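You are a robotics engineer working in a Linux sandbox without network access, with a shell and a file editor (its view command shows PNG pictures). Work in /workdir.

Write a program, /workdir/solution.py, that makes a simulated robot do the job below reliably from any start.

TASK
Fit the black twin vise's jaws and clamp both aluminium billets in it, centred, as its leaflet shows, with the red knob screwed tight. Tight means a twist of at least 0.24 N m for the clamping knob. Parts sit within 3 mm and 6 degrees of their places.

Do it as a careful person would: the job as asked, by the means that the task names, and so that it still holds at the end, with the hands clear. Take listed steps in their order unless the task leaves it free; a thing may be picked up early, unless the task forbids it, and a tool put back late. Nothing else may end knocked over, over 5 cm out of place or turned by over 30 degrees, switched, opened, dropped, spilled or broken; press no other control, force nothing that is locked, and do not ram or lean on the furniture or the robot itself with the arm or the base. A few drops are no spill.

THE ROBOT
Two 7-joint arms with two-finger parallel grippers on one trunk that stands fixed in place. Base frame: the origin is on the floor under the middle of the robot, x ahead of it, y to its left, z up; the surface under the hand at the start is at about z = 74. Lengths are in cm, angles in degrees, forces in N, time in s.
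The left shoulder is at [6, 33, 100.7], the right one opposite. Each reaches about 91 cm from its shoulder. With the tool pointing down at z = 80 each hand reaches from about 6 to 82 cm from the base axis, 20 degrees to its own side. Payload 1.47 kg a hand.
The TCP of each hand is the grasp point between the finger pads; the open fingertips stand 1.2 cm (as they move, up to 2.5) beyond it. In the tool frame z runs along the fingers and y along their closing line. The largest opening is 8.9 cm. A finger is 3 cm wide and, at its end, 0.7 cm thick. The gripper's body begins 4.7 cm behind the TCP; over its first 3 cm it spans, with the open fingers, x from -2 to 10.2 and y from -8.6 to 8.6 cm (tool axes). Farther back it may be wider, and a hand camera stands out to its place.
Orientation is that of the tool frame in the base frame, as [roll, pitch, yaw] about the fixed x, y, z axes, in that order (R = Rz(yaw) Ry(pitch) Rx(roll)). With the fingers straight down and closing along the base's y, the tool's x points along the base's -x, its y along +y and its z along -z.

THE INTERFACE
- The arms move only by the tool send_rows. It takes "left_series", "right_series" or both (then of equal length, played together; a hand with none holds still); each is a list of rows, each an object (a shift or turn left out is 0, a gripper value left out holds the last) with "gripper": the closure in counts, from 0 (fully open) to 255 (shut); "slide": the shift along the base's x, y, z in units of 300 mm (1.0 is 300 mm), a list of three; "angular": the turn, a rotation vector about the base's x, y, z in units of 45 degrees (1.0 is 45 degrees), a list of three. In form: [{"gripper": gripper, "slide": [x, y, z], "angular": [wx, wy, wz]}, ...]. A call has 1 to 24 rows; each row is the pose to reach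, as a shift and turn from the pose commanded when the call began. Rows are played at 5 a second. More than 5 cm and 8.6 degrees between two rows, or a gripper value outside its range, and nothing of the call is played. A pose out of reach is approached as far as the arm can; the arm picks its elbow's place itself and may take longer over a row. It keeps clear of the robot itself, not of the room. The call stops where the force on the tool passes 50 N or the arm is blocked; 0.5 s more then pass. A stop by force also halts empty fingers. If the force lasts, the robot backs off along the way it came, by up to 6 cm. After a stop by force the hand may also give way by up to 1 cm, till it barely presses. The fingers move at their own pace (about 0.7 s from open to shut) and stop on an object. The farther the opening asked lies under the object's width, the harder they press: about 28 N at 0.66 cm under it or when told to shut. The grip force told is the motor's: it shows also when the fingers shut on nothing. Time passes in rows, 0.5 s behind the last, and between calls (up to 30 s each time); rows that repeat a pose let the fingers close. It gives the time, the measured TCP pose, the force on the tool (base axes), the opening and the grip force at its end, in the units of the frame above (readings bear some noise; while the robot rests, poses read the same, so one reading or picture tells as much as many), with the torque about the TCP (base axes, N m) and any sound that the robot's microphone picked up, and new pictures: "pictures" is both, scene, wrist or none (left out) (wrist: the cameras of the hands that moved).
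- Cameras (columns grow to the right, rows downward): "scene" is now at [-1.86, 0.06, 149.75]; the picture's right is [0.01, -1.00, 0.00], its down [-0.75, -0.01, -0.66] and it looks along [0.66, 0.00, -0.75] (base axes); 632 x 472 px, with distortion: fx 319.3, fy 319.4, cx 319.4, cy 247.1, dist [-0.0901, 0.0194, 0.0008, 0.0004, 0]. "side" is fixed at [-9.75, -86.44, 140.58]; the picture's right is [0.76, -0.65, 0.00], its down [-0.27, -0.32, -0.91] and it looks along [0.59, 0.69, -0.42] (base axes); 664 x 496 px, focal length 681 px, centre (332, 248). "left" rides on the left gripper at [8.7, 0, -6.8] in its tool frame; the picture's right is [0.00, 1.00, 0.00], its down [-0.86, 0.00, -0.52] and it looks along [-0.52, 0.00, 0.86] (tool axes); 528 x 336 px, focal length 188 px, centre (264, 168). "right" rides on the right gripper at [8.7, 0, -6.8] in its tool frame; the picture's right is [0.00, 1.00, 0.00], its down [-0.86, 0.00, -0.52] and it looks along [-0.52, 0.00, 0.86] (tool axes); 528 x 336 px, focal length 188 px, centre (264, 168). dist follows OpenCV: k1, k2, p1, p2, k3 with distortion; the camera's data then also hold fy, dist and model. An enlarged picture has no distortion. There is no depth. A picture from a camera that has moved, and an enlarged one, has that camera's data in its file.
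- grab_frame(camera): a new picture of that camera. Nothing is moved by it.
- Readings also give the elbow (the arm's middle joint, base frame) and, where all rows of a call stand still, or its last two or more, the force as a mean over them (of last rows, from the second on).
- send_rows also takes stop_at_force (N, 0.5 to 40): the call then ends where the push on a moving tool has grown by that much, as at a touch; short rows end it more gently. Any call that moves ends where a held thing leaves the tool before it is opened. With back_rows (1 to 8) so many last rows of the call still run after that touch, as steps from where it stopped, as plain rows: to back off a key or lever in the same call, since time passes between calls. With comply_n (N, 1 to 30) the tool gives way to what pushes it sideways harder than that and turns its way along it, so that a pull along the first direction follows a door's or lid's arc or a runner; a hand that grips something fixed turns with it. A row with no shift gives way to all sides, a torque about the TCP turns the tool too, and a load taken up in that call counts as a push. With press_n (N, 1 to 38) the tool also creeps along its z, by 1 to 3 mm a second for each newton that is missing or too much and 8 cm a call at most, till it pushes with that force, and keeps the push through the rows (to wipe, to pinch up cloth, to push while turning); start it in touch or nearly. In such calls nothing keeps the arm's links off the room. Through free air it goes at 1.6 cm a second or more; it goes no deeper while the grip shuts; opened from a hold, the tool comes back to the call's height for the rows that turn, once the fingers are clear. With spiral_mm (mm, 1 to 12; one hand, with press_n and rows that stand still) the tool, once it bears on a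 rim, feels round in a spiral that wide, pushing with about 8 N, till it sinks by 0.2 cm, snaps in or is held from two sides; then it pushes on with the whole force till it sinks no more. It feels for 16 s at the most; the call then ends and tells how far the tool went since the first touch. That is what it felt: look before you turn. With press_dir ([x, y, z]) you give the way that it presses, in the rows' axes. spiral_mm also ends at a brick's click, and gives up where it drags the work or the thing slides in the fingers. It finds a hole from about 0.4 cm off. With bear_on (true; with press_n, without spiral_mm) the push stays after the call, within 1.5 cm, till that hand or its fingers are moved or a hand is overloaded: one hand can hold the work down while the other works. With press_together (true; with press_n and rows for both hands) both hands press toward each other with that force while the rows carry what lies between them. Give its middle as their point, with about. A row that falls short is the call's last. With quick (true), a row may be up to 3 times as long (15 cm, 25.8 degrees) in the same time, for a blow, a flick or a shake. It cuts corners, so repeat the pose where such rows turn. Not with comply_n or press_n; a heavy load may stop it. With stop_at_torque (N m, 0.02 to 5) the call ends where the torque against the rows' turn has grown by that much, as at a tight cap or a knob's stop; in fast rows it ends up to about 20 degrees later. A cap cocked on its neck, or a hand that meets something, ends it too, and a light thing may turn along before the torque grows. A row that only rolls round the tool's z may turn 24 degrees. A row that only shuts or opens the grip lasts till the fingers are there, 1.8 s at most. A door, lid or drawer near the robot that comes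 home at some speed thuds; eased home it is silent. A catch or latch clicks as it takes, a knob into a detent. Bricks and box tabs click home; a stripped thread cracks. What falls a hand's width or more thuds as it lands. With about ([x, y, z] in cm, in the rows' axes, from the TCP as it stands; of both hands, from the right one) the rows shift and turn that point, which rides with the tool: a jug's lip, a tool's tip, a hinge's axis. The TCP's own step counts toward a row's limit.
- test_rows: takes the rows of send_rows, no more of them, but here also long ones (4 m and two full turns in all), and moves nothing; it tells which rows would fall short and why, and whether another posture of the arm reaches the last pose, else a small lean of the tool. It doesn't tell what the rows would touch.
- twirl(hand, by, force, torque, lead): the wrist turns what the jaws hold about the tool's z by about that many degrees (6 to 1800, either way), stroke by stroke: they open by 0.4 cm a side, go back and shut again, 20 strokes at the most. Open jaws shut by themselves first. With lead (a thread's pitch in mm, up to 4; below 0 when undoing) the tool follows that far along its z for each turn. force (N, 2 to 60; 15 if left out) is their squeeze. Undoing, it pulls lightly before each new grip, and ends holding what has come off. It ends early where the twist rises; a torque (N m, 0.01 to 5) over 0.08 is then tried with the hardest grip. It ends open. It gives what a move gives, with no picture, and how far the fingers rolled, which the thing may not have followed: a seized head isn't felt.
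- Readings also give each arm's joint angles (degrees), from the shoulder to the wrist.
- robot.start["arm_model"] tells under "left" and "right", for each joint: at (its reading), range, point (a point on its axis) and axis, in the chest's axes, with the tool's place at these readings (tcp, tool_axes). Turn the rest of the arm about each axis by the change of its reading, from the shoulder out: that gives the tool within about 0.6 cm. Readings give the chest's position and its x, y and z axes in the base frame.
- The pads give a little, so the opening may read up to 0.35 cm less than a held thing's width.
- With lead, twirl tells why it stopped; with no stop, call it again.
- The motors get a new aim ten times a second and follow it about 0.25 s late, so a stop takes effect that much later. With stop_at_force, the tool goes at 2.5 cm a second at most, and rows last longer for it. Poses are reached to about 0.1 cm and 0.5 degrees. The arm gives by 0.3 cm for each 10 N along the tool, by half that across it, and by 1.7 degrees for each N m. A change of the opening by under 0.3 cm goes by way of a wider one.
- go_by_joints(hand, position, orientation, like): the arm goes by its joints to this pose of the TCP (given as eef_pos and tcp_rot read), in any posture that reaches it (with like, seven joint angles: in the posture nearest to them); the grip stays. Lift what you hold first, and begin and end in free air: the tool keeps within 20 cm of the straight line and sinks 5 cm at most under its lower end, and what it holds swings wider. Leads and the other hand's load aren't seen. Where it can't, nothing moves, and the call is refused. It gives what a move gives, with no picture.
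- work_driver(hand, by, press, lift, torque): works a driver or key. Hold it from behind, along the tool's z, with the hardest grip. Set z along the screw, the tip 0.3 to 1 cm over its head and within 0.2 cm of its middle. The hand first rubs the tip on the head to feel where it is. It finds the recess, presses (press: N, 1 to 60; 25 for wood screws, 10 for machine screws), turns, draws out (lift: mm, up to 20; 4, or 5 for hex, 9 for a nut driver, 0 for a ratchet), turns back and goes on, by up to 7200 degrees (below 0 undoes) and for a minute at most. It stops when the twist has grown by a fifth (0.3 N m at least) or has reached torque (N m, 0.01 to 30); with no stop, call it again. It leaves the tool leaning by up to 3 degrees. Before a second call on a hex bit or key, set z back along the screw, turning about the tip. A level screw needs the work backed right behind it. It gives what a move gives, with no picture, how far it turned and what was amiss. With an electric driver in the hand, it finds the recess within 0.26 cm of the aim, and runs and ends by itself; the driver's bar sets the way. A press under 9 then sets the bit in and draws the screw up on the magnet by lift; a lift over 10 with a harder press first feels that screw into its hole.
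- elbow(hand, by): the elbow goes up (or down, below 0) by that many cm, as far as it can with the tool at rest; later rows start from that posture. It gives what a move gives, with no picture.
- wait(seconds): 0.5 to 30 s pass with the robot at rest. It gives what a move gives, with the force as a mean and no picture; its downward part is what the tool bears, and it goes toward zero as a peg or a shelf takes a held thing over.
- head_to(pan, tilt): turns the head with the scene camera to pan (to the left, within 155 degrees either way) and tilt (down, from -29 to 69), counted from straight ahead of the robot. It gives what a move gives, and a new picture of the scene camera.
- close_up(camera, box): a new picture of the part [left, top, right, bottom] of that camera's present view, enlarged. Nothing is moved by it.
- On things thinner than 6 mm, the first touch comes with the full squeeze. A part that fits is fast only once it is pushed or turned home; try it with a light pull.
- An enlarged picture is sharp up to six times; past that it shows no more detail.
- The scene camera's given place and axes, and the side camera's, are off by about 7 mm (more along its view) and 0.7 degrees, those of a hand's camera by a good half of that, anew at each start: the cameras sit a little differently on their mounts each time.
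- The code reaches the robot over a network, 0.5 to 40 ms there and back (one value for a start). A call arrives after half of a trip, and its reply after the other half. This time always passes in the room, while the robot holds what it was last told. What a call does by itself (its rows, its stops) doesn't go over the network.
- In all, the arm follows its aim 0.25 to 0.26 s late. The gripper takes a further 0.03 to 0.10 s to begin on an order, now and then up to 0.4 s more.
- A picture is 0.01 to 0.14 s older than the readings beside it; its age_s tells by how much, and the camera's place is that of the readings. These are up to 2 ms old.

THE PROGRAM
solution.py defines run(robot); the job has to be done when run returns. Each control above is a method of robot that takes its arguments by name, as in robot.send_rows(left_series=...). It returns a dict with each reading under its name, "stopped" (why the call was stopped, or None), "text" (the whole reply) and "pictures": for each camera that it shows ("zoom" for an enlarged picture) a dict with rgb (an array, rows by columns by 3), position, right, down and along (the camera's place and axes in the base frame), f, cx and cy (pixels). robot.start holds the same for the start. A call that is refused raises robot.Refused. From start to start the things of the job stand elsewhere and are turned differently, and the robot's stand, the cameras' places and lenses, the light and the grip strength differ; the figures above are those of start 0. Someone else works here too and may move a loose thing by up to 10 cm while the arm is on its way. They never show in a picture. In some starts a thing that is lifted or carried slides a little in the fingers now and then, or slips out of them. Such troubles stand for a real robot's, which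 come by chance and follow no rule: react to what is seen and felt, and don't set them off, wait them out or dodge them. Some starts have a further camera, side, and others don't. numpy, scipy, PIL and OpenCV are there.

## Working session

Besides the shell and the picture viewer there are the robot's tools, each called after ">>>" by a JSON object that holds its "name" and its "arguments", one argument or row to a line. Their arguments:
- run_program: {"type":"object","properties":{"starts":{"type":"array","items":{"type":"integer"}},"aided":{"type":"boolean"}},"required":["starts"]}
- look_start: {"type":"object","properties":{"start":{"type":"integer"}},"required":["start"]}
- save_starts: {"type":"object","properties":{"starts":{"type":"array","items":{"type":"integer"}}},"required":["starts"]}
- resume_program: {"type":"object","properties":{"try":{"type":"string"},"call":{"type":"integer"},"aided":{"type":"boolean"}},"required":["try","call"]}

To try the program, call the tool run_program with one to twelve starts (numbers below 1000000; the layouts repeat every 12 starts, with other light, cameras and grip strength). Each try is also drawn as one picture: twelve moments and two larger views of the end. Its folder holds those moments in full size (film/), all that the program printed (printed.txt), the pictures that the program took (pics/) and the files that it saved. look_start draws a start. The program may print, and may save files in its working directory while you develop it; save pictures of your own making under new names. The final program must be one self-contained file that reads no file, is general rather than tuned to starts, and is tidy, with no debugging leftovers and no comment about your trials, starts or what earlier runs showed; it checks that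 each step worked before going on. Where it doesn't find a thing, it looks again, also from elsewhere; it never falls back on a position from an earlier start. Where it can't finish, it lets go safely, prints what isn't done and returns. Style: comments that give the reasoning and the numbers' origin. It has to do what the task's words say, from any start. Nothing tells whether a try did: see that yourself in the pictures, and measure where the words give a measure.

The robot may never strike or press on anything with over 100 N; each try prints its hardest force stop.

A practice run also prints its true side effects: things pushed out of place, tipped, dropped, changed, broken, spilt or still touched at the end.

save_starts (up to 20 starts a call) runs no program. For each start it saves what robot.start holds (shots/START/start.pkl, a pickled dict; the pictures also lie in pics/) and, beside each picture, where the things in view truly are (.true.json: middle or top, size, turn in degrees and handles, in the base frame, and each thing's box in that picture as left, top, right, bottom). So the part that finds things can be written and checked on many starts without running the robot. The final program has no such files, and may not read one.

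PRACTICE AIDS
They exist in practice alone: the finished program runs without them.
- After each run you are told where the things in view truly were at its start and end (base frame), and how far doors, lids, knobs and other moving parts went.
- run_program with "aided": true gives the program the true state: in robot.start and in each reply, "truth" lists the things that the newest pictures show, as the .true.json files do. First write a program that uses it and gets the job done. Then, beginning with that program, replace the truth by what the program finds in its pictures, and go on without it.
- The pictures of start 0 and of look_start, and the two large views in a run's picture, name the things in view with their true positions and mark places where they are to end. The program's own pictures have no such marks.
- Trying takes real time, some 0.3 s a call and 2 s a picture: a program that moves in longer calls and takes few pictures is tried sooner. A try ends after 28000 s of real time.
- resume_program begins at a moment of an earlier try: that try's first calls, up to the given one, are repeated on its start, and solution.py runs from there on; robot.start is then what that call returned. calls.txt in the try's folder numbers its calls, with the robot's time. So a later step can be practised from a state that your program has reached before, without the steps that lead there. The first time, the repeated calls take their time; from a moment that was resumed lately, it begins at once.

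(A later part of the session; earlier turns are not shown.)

View /workdir/v/a.png

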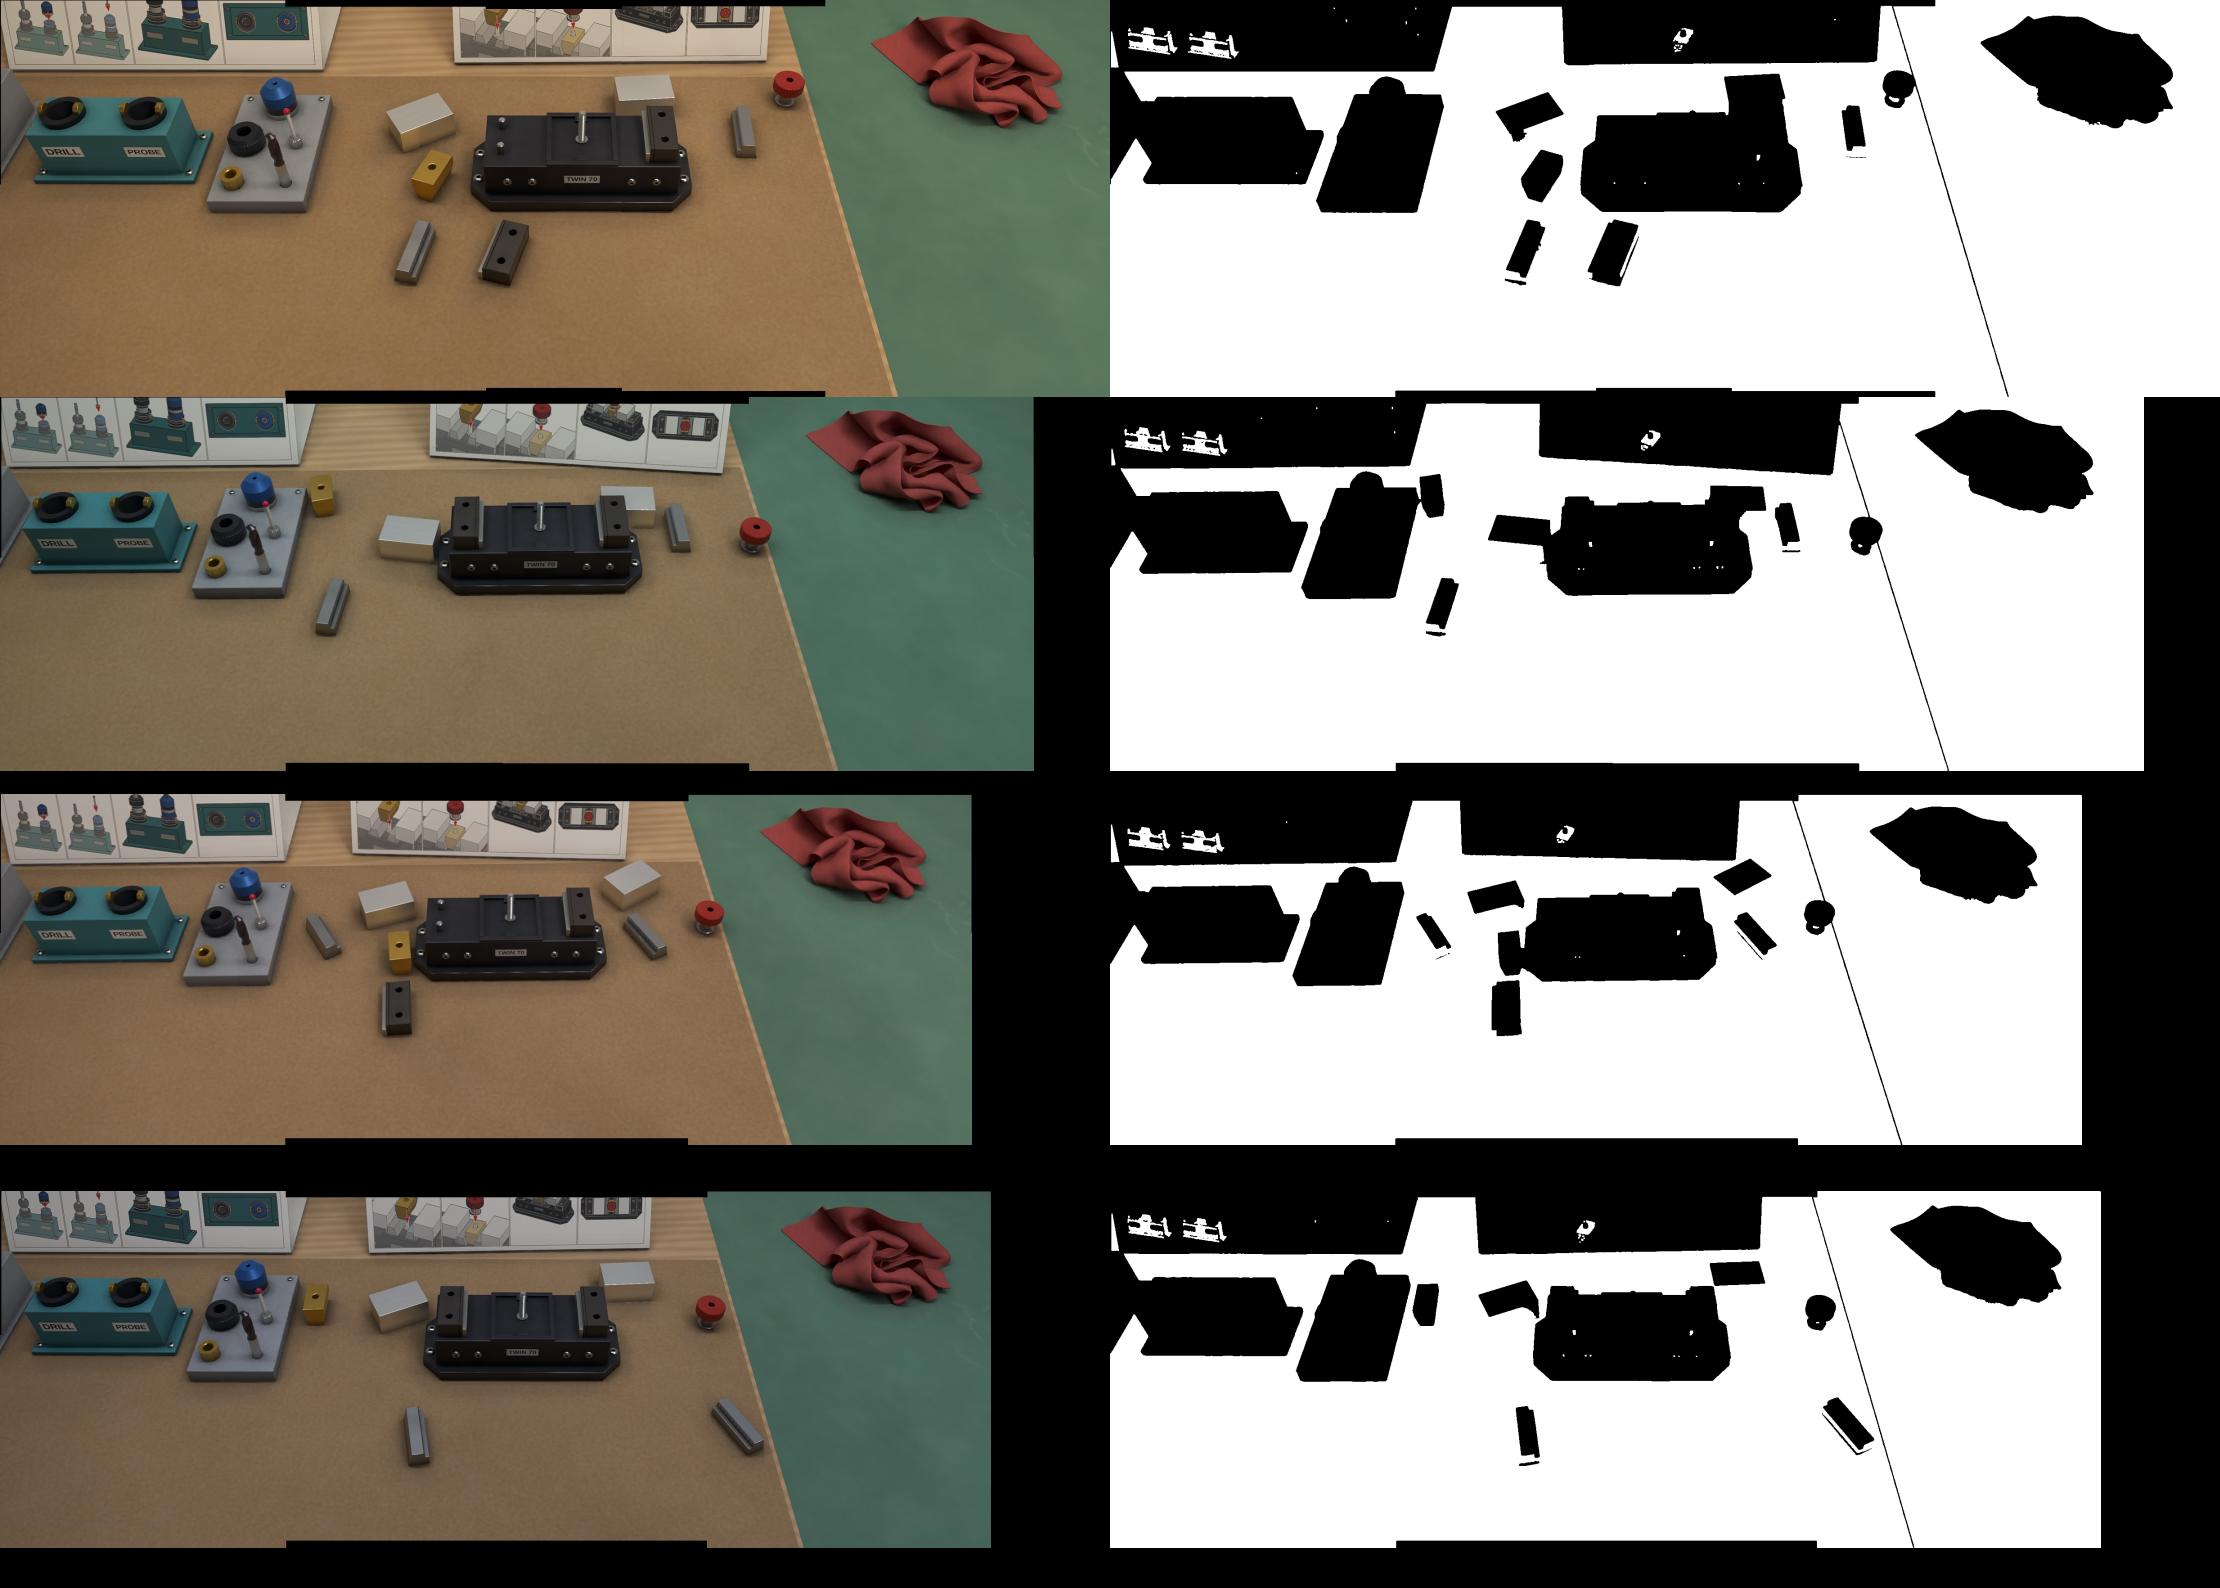

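```bash
cd /workdir && ls && wc -l src/*.py && cat build.py && cat src/80_bench.py
```

```text
build.py
dev
pics
runs
shots
solution.py
src
src_v1
src_v2
start0
tools
v
   90 src/10_geometry.py
  187 src/20_shapes.py
  153 src/30_vision.py
  104 src/40_finding.py
   40 src/45_calibration.py
   89 src/50_relief.py
   76 src/55_lost.py
  140 src/60_grasps.py
  205 src/70_robot.py
   68 src/75_dev.py
  244 src/80_bench.py
  246 src/90_job.py
 1642 total
#!/usr/bin/env python3
"""build.py [final]: concatenates src/*.py. Lines ending in '# DEV' and src/*_dev.py are left out of the final."""
import glob,sys,re
final='final' in sys.argv
parts=[]
for f in sorted(glob.glob('/workdir/src/*.py')):
    if final and f.endswith('_dev.py'): continue
    t=open(f).read()
    if final: t=''.join(l for l in t.splitlines(True) if not l.rstrip().endswith('# DEV'))
    parts.append(t.strip('\n'))
s='\n\n\n'.join(parts)+'\n'
s=s.replace('"""\n\n\nfrom copy','"""\n\nfrom copy')
open('/workdir/tools/sol.py','w').write(s)
if 'lib' not in sys.argv: open('/workdir/solution.py','w').write(s)
compile(s,'solution.py','exec'); print(len(s.splitlines()),'lines')
# ---------------------------------------------------------------------------
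# Keeping track of what is where
# ---------------------------------------------------------------------------

class Part:
    """A loose part. It is astray if it lies where or how the head's search does not find it."""

    def __init__(self, shape, pose, astray=False):
        self.shape, self.pose, self.astray = shape, pose, astray

    @property
    def place(self):
        return apply(self.pose, self.shape.middle)


class Bench:
    """What is known of the table, and the ways to look at it."""

    # Hand poses for calibrating: distance back from the vise, roll, lean, and the lean's bearing.
    # Rolls tell a camera's seat from the vise's place across the tool, leans along it.
    SIGHTINGS = ((3, 145, 10, 0), (0, 70, 32, 60), (8, 65, 0, 0), (2, 0, 20, 0),
                 (0, -70, 32, -60), (3, -110, 10, 0))

    def __init__(self, rig, hands):
        self.rig, self.hands = rig, hands
        self.beds = {}  # the bed's colour in each camera
        self.first_sight = self.hues = self.clutter = None
        self.loose, self.filled = [], []  # parts and seats
        self.fallen = set()               # shapes of which one has been dropped

    @property
    def vise(self):
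        return self.rig.calibration.vise

    @property
    def table(self):
        return self.vise[2, 3] - BED_HEIGHT

    def things(self, without=None):
        return ([(VISE, self.vise)]
                + [(seat.shape, self.vise @ seat.pose) for seat in self.filled if seat is not without]
                + [(part.shape, part.pose) for part in self.loose if part is not without])

    def lumps(self, without=None):
        return [lump for shape, pose in self.things(without) for lump in shape.lumps_at(pose)]

    def relief(self, without=None, clutter=True):
        return Relief(self.table, self.clutter * clutter, self.things(without))

    def open_seats(self, shape):
        return [seat for step in STEPS for seat in step if seat.shape is shape and seat not in self.filled]

    def parts(self, shape):
        return [part for part in self.loose if part.shape is shape]

    def wanted(self):
        """The shapes that are still to be fitted, in the leaflet's order."""
        return [step[0].shape for step in STEPS if self.open_seats(step[0].shape)]

    def missing(self):
        return [shape for shape in self.wanted() if len(self.parts(shape)) < len(self.open_seats(shape))]

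    # -- the first look -----------------------------------------------------

    def take_stock(self):
        """Finds the vise, calibrates the cameras on it and maps the clutter."""
        calibration = self.rig.calibration
        for hand in self.hands:
            hand.grip(FULL_GAP)
            hand.park()
        for pan in (0, 12, -12):
            self.rig.call("head_to", pan=pan, tilt=47)
            panorama = self.rig.panorama()
            fit = find_vise(panorama)
            if fit:
                break
        else:
            raise GiveUp("the vise was not found")
        calibration.add("scene", panorama, fit)
        self.beds["scene"] = bed_colour(panorama, fit.pose)
        shots = [("scene", panorama, panorama.pose)]
        for hand in self.hands:
            shots += self.tour(hand)
        for camera, view, carrier in shots:
            view.pose = carrier @ calibration.mounts[camera]
        trace("vise", offset(level(68, -3, 80, 90), self.vise), calibration.misses)  # DEV
        self.find_loose(panorama)
        self.first_sight, self.hues = panorama, table_hues(panorama, self.beds["scene"], self.table)
        masks = [bare_table(view, self.beds[camera], self.hues) for camera, view, _ in shots]
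        for mask in masks[1:]:
            mask[len(mask) * 5 // 6:] = 0  # the gripper's body mirrors the table
        self.clutter = carve_clutter([view for _, view, _ in shots], masks, self.table, self.things())

    def tour(self, hand):
        """Takes a hand over its half of the table and round the vise; returns its pictures."""
        shots, beds = [], []
        for x, y in ((56, 38), (74, 24), (58, 22)):
            hand.go(hand.drawn_in(pointing_down((x, y * hand.outward, self.table + 26), 0, 25)))
            shots.append((hand.side, self.rig.view(hand.side), hand.pose))
        out = bearing(self.vise[:3, 3] - hand.shoulder)
        for back, roll, lean, toward in self.SIGHTINGS:
            place = self.vise[:3, 3] - back * turn(UP * out)[:, 0]
            hand.go(hand.drawn_in(pointing_down(place, out + roll, lean, out + toward) @ level(z=-13)))
            whole = self.rig.view(hand.side)
            shots.append((hand.side, whole, hand.pose))
            guess = search([whole], VISE, [raised(self.vise, z) for z in span(2.5, 0.5)],
                           block(span(3.6, 0.15), span(3.6, 0.15), [0]), 0.1)
            halves = [apply(guess, block(half, (-4.5, 4.5), (0, 1.5))) for half in ((-11.5, 0.5), (-0.5, 11.5))]
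            views = [whole] + [self.rig.close_up(hand.side, whole, half) for half in halves]
            for reach in (0.4, 0.12):
                fit = Fit(views, VISE, guess, (1, 1, 1, 1.5, 1.5, 2), reach)
                guess = fit.pose
            trace("sighting", fit.share)  # DEV
            if fit.share > 0.55:
                self.rig.calibration.add(hand.side, whole, fit)
                beds.append(bed_colour(whole, fit.pose))
        hand.go(frame((-8, 0, 8)) @ hand.aim)
        hand.park()
        if len(beds) < 3:
            raise GiveUp(f"the {hand.side} camera does not make out the vise")
        self.beds[hand.side] = np.r_[np.min(beds, 0)[0], np.median(beds, 0)[1:]]
        return shots

    # -- loose parts --------------------------------------------------------

    def find_loose(self, view):
        """Renews the list of loose parts from the head's view; returns places that are worth a closer look."""
        earlier = [part for part in self.loose if not part.astray]
        self.loose = [part for part in self.loose if part.astray]
        cover, doubtful = self.lumps(), []
        for shape in self.missing():
            fits = find_parts(view, shape, self.beds["scene"], self.table, cover)
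            for fit in sorted(fits, key=lambda fit: -fit.merit):
                if fit.merit > 0.2: trace("found", shape.name, fit.merit, fit.others, offset(np.eye(4), fit.pose)[[0, 1, 5]])  # DEV
                same = [part for part in earlier if part.shape is shape
                        and (np.abs(mismatch(shape, part.pose, fit.pose)) < np.repeat([0.6, 7], 3)).all()]
                part = same[0] if same else Part(shape, fit.pose)
                if shape not in self.missing() or any(norm(part.place - other.place) < 2 for other in self.loose):
                    continue
                # Parts have merits from 0.55 up, other things under 0.4. A jaw on its head passes too.
                if fit.merit > 0.46 and (same or shape not in self.fallen):
                    self.loose.append(part)
                elif fit.merit > 0.25:
                    doubtful.append(part)
        return [part.place for part in doubtful + earlier if part not in self.loose]

    def survey(self):
        """Looks where the loose parts are now: with the head, and with a hand for those that it misses."""
        for hand in self.hands:
            hand.park(self.relief())
        sight = self.rig.panorama()
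        leads = self.find_loose(sight)
        if self.missing():
            bare = bare_table(sight, self.beds["scene"], self.hues)
            news = newcomers(self.first_sight, sight, bare, self.things()[1:], self.relief())
            # The head does not see behind the vise, and a black jaw hardly shows on it.
            behind = 8.5 * np.sign(self.vise[0, 1])
            nooks = [(x, y, z) for y, z in ((behind, 2 - BED_HEIGHT), (0, 2)) for x in (-3, 3, -9, 9)]
            self.hunt(news + leads + list(apply(self.vise, nooks)))

    def hunt(self, leads):
        """Looks round these places till no part is missing."""
        visited = []
        while leads and self.missing():
            place = leads.pop(0)
            if any(norm(place - other) < 2 for other in visited):
                continue
            visited.append(place)
            views, = self.look_round([place + block((-6, 6), (-6, 6), [0])])
            fit = max((self.recognise(views, shape, place) for shape in self.missing()), key=lambda fit: fit.share)
            part = Part(fit.shape, fit.pose, astray=True)
            trace("hunt", fit.shape.name, place, fit.share, part.place, dev_truth(self, fit)); dev_hunt(self, views, fit, place)  # DEV
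            # A part that is there shows over two thirds of its edges, chance gives up to a half. One at
            # the rim of the search may really lie beyond it.
            if fit.share > 0.5 and np.abs(part.place - place)[:2].max() > 2.8:
                leads.insert(0, part.place)
            elif fit.share > 0.6:
                self.loose.append(part)
                # If it was missed at the first look, it was taken for clutter.
                near = norm(work_area(part.place[2], CLUTTER_STEP) - part.place, axis=-1) < 6
                if self.clutter[near].max(initial=0) < 7:
                    self.clutter[near] = 0

    def recognise(self, views, shape, place):
        """Fits a part that lies anyhow near the place. One that has slid onto a pin is under the relief."""
        guided = [raised(self.vise @ seat.pose, height) for seat in self.open_seats(shape)
                  for height in np.linspace(0, seat.depth, 6)]
        guesses = [pose for pose in guided if norm((pose[:3, 3] - place)[:2]) < 5]
        return best_fit(views, shape, guesses + lying_poses(views, shape, place, self.relief(clutter=False))[:40],
                        self.lumps())

    def look_round(self, targets):
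        """For each target, a set of points: close-ups of it from four sides."""
        place, relief = np.concatenate(targets).mean(0), self.relief()
        hand, other = sorted(self.hands, key=lambda hand: norm(hand.shoulder - place))
        other.park(relief)
        hand.grip(FULL_GAP)
        out, skin = bearing(place - hand.shoulder), hand_shape(FULL_GAP).skin(1.2)
        views = []
        for roll in (130, 45, -45, -130):
            pose = hand.drawn_in(pointing_down(place, out + roll, 5, out) @ level(x=2, z=-11))
            # 6 cm clear a lost part, wherever it lies.
            hand.travel(raised(pose, max(relief.lack(apply(pose, skin), 1.5) + 6, 0)), relief, 6)
            whole = self.rig.view(hand.side)
            views.append([self.rig.close_up(hand.side, whole, widened(points, 1)) for points in targets])
        return list(zip(*views))

    def look_closely(self, hand, part):
        """Measures the part from just above; it may have been moved while the arm came."""
        view = hand.look(apply(part.pose, part.shape.corners), 1.0)
        fit = stand_fit(view, part.shape, part.pose, 0.8, self.beds[hand.side], self.lumps(part))
        change = offset(part.pose, fit.pose)
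        trace("close", fit.share, fit.others, change); overlay(view, fit, self.lumps(part))  # DEV
        if fit.share < 0.35:
            self.loose.remove(part)
            raise Setback(f"the {part.shape.name} is not where it was")
        if part.shape is KNOB and abs(part.pose[2, 2]) > 0.99:
            change[5] = 0  # it is round
        part.pose = nudged(part.pose, change)
        if norm(change[:3]) > 0.5 or norm(change[3:]) > 6:
            raise Setback(f"the {part.shape.name} lies otherwise than it seemed")

    # -- fitted parts -------------------------------------------------------

    def sits(self, views, seat):
        """Whether the views show the part in its seat."""
        shape, pose, cover = seat.shape, self.vise @ seat.pose, self.lumps(seat)
        guess = search(views, shape, [pose], block(span(1, 0.05), span(1, 0.05), [0]), 0.05, cover)
        fit = Fit(views, shape, guess, (0.3, 0.3, 0.2, 2, 2, 3), 0.3, cover)
        trace("placed", len(views), shape.name, fit.share, mismatch(shape, pose, fit.pose), dev_truth(self, fit)); overlay(views[0], fit, cover)  # DEV
        return fit.share > 0.5 and seat.has(mismatch(shape, pose, fit.pose))

    def inspect(self, seats):
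        """Looks at fitted parts from all round. Those that are out of place count as lost."""
        targets = [apply(self.vise @ seat.pose, seat.shape.corners) for seat in seats]
        wrong = [seat for seat, views in zip(seats, self.look_round(targets)) if not self.sits(views, seat)]
        self.filled = [seat for seat in self.filled if seat not in wrong]
        self.hunt([apply(self.vise @ seat.pose, seat.shape.middle) for seat in wrong])

    def check_seat(self, hand, seat):
        """Makes sure that the part just let go is in its place. One view judges depth poorly."""
        self.filled.append(seat)
        if not self.sits([hand.look(apply(self.vise @ seat.pose, seat.shape.corners), 1.0)], seat):
            self.inspect([seat])
```

```bash
cd /workdir && cat src/90_job.py
```

```text
# ---------------------------------------------------------------------------
# The job
# ---------------------------------------------------------------------------

class Job:
    HOVER = 6.0   # height of the close look over a grasp
    REGRIP = 3.0  # what setting a part down on the way costs, beside the two grasps
    TEETER = 4.0  # and what more it costs to let go of it on an edge

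    def __init__(self, robot):
        self.rig = Rig(robot)
        self.hands = [Hand(self.rig, side) for side in ("left", "right")]
        self.shoulders = [hand.shoulder for hand in self.hands]
        self.grasps = {shape: Grasps(shape) for shape in LOOKS}
        self.bench = Bench(self.rig, self.hands)
        self.jolted = False  # whether a load has fallen or jammed since the fitted parts were last seen

    # -- planning -----------------------------------------------------------

    def plan(self, part, seats):
        """The first leg of the best way to one of the seats, over stops on the table if need be."""
        grasps, relief = self.grasps[part.shape], self.bench.relief(part)
        start = Stop(grasps, part.pose, self.HOVER, relief, self.shoulders)
        grasps = grasps.pruned(np.isfinite(start.costs).any(0))
        start = Stop(grasps, part.pose, self.HOVER, relief, self.shoulders)
        ends = [Stop(grasps, self.bench.vise @ seat.pose, seat.depth + 1, relief, self.shoulders, seat)
                for seat in seats]
        if part.shape is KNOB:
            # Turning needs the tool on the knob's axis, and the fingertips above the billets.
            tips = grasps.poses[:, 2, 3] - tip_length(grasps.widths)
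            ends[0].costs[:, (grasps.poses[:, 2, 2] > -0.999) | (tips < 1.9)] = np.inf
        onward = dict.fromkeys(ends, 0.0)

        def best_from(stop):
            legs = [Leg(grasps, stop, end, rest) for end, rest in onward.items()]
            return min(legs, key=lambda leg: leg.cost)

        if best_from(start).cost > 10:  # a roomy, upright grasp at both ends costs 2 to 8
            halts = [[Stop(grasps, pose, self.HOVER, relief, self.shoulders) for pose in poses]
                     for poses in self.free_places(part.shape, part.pose, relief)]
            for stops in halts * 3:  # a part on its head is righted by quarter turns
                rest = best_from(stops[0]).cost + self.REGRIP
                onward.update(zip(stops, (rest, rest + self.TEETER, rest + self.TEETER)))
        return best_from(start)

    def free_places(self, shape, pose, relief):
        """Ways to set a part down on bare table, in easy reach and near the way from this pose.

        Each is the pose that it then lies in, and, if it has to be righted, tilted poses that settle to that.
        """
        cells = work_area(self.bench.table, 1.0).reshape(-1, 3)
        crowding = 4 * np.maximum(9 - relief.room(cells, self.bench.table), 0)
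        detour = norm(cells - pose[:3, 3], axis=1) + norm(cells - self.bench.vise[:3, 3], axis=1)
        rolls = [(rest, rest - play, rest + play) for rest, play in RESTS[shape].items()]
        for shoulder in self.shoulders:
            strain = 4 * np.maximum(norm((cells - shoulder)[:, :2], axis=1) - ARM_REACH - 3, 0)
            place = cells[np.argmin(crowding + strain + 0.2 * detour)]
            for angles, yaw in product([(0,)] if upright(shape, pose) else rolls, range(0, 360, 45)):
                yield [level(*place, yaw) @ rolled(shape, angle) for angle in angles]

    # -- the part in the fingers --------------------------------------------

    def measure_grasp(self, hand, part, leg):
        """How the part sits in the fingers, while it still lies there: its height is known then."""
        closing = hand.pose[:3, 1]
        along = np.cross(closing, UP) / norm(closing[:2])
        axes = np.c_[along, closing, np.cross(along, closing)]
        # The pads have centred it.
        depths = (apply(part.pose, part.shape.corners) - hand.pose[:3, 3]) @ closing
        planned = (apply(inv(leg.grasp), part.shape.corners))[:, 1]
        guess = frame(closing * (planned - depths).mean()) @ part.pose
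        view = hand.look(apply(guess, part.shape.corners), 0.8)
        fit = Fit([view], part.shape, guess, (0.1, 0.005, 0.005, 0.05, 0.05, 0.05), 0.2, axes=axes)
        trace("grasp", fit.share, offset(inv(hand.pose) @ guess, inv(hand.pose) @ fit.pose)[:3], dev_truth(self, fit)); overlay(view, fit, [], hand)  # DEV
        hand.load, hand.held = part.shape, inv(hand.pose) @ fit.pose

    def measure_slip(self, hand):
        """Checks the load: its weight may have drawn it down the pads."""
        shape, guess = hand.load, hand.pose @ hand.held
        if not hand.holding:
            raise Setback(f"the {shape.name} has slipped out of the fingers")
        view = hand.look(apply(guess, shape.corners), 1.2)
        slid = search([view], shape, [guess], block([0], [0], span(1.0, 0.05) - 0.6), 0.05)
        fit = Fit([view], shape, slid, (0.03, 0.005, 0.2, 0.05, 0.7, 0.05), 0.2, axes=hand.pose[:3, :3])
        trace("held", fit.share, offset(hand.held, inv(hand.pose) @ fit.pose)[[0, 2, 4]], hand.gap, dev_truth(self, fit)); overlay(view, fit, [], hand)  # DEV
        change = offset(guess, fit.pose)
        if fit.share > 0.3 and (norm(change[:3]) > 0.12 or norm(change[3:]) > 3):  # less is noise
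            hand.held = inv(hand.pose) @ fit.pose

    # -- handling -----------------------------------------------------------

    def take_hold(self, hand, part, leg):
        part.pose = leg.start
        hand.grip(leg.width + SLACK)
        hand.travel(raised(part.pose @ leg.grasp, self.HOVER), self.bench.relief())
        self.bench.look_closely(hand, part)
        if hand.feel(part.pose @ leg.grasp, 6):
            raise Setback(f"the fingers met something at the {part.shape.name}")
        hand.grip(leg.width - SQUEEZE)
        trace("gripped", hand.gap, dev_force(hand), offset(hand.aim, hand.pose))  # DEV
        if abs(hand.gap - leg.width) > 0.45:  # the knob is 0.3 wider over its ribs
            raise Setback(f"the fingers did not close on the {part.shape.name} as they should")
        self.bench.loose.remove(part)
        self.measure_grasp(hand, part, leg)

    def lift(self, hand):
        hand.rise(4.5)  # over any other part, wherever it may have been moved
        if not hand.holding:
            raise Setback(f"the {hand.load.name} did not come along")

    def set_down(self, hand, pose):
        hand.travel(raised(pose, 2.0) @ inv(hand.held), self.bench.relief())
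        self.measure_slip(hand)
        hand.go(raised(pose, 1.0) @ inv(hand.held), 1.0)
        hand.feel(raised(hand.aim, -2.0), 3, 0.25)
        part = Part(hand.load, pose)
        hand.release()
        if upright(part.shape, pose):
            self.bench.loose.append(part)
        else:
            self.bench.hunt([part.place])

    def insert(self, hand, seat, pose):
        """Lowers the load into its guides. They have less play than the aim is good for, 0.1 cm."""
        def proud():
            return (hand.pose @ hand.held)[2, 3] - pose[2, 3] > seat.proud

        hand.travel(raised(pose, seat.entry + 1.2) @ inv(hand.held), self.bench.relief())
        for across in (0, 0.1, -0.1, 0.2, -0.2, 0.3, -0.3) if seat.shape is BILLET else (0, 0.1, -0.1):
            self.measure_slip(hand)
            tool = pose @ level(x=across) @ inv(hand.held)
            hand.go(raised(tool, seat.entry + 0.4), 1.0)
            touched = hand.feel(raised(tool, -0.6), 6, 0.25)
            trace("down", across, touched, offset(np.eye(4), inv(pose) @ hand.pose @ hand.held), dev_force(hand))  # DEV
            # Circling would drag a billet along the jaws, where nothing holds it.
            if proud() and hand.holding and seat.shape is not BILLET:
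                hand.feel_round()
                trace("spiral", offset(np.eye(4), inv(pose) @ hand.pose @ hand.held), dev_force(hand))  # DEV
            if hand.holding and not proud():
                return
            hand.rise(raised(tool, seat.entry + 1.0)[2, 3] - hand.aim[2, 3])
        raise Setback(f"the {seat.shape.name} does not go in")

    def adjust(self, hand, pose):
        """Slides a part that is already in its guides along them to this pose, and presses it down."""
        along = pose[:3, 1]
        hand.feel(frame(along * (along @ (pose - hand.pose @ hand.held)[:3, 3])) @ hand.aim, 12, 0.2)
        hand.feel(raised(hand.aim, -0.6), 6, 0.25)

    def tighten(self, hand):
        """Screws the knob down the M8 stud, to half again the twist that counts as tight."""
        hand.load = None
        for _ in range(5):  # a call makes up to three turns
            reply = self.rig.call("twirl", hand=hand.side, by=1800, force=25, torque=0.36, lead=1.25)
            hand.aim = hand.pose
            trace("twirl", reply.get("fingers rolled"), reply["stopped"], hand.pose[:3, 3], hand.gap)  # DEV
            if reply["stopped"]:
                break
        if "torque asked for" not in (reply["stopped"] or ""):
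            raise Setback("the knob has not come tight")

    def bring(self, shape):
        """Brings a part of this shape into its seat, or one leg nearer to it."""
        dev_state(self.bench)  # DEV
        if not self.bench.parts(shape):
            raise Setback(f"no {shape.name} is to be found")
        plans = [(part, self.plan(part, self.bench.open_seats(shape))) for part in self.bench.parts(shape)]
        # One that lies astray comes first: it may be in the other's way.
        part, leg = min(plans, key=lambda plan: plan[1].cost - 100 * plan[0].astray)
        trace("plan", shape.name, leg.cost, leg.hand, leg.width, slant(-(leg.start @ leg.grasp)[:3, 2]), leg.start[:3, 3], leg.end[:3, 3], slant(leg.end[:, 2]))  # DEV
        if not np.isfinite(leg.cost):
            raise GiveUp(f"no hand can get at the {shape.name}")
        hand, seat = self.hands[leg.hand], leg.seat
        self.hands[1 - leg.hand].park(self.bench.relief())
        self.take_hold(hand, part, leg)
        if not seat:
            self.lift(hand)
            self.set_down(hand, leg.end)
            return
        if seat.guides(mismatch(shape, leg.end, part.pose)):
            self.adjust(hand, leg.end)
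        else:
            self.lift(hand)
            self.insert(hand, seat, leg.end @ frame(-seat.finish))
        if shape is SLIDING:
            hand.feel(frame(2.5 * leg.end[:3, :3] @ seat.finish) @ hand.aim, 5, 0.1)  # till it meets the collar
            trace("slid", offset(np.eye(4), inv(leg.end) @ hand.pose @ hand.held), dev_force(hand))  # DEV
        if shape is KNOB:
            self.tighten(hand)
        hand.release()
        self.bench.check_seat(hand, seat)

    # -- setbacks -----------------------------------------------------------

    def put_back(self, hand):
        """Sets the load down on a free place on the table."""
        grasps, relief = self.grasps[hand.load].only(inv(hand.held), hand.gap), self.bench.relief()
        stops = [Stop(grasps, poses[0], 2, relief, [hand.shoulder])
                 for poses in self.free_places(hand.load, hand.pose @ hand.held, relief)]
        stop = min(stops, key=lambda stop: stop.costs[0, 0])
        self.set_down(hand, stop.poses[stop.choice[0, 0]])

    def free_hands(self):
        for hand in self.hands:
            if hand.load:
                self.jolted = True
            if hand.holding:
                self.put_back(hand)
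            elif not hand.parked:
                if hand.load:
                    self.bench.fallen.add(hand.load)
                hand.release()

    def run(self):
        self.bench.take_stock()
        setbacks, troubled = 0, False
        for _ in range(40):  # eight parts, most of them in one leg
            try:
                if troubled:
                    self.free_hands()
                self.bench.survey()
                if self.jolted and self.bench.filled:
                    self.bench.inspect(self.bench.filled)
                troubled = self.jolted = False
                if not self.bench.wanted():
                    return
                self.bring(self.bench.wanted()[0])
            except (Setback, self.rig.robot.Refused) as setback:
                print("Setback:", setback)
                trace("SETBACK", setback, [(t["name"], t["centre"], t["tilt"]) for t in self.rig.readings.get("truth", []) if t.get("tilt") and t["name"] in [s.name for s in LOOKS]])  # DEV
                setbacks, troubled = setbacks + 1, True
                if setbacks > 12:
                    break
        raise GiveUp("too many tries have failed")


def run(robot):
    job = Job(robot)
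    dev_start(job)  # DEV
    try:
        job.run()
        print("Done: both billets are clamped and the knob is tight.")
    except (GiveUp, Setback, robot.Refused) as reason:
        print(f"Not done: {reason}. Still to fit:", ", ".join(shape.name for shape in job.bench.wanted()))
    finally:  # DEV
        dev_save()  # DEV
```

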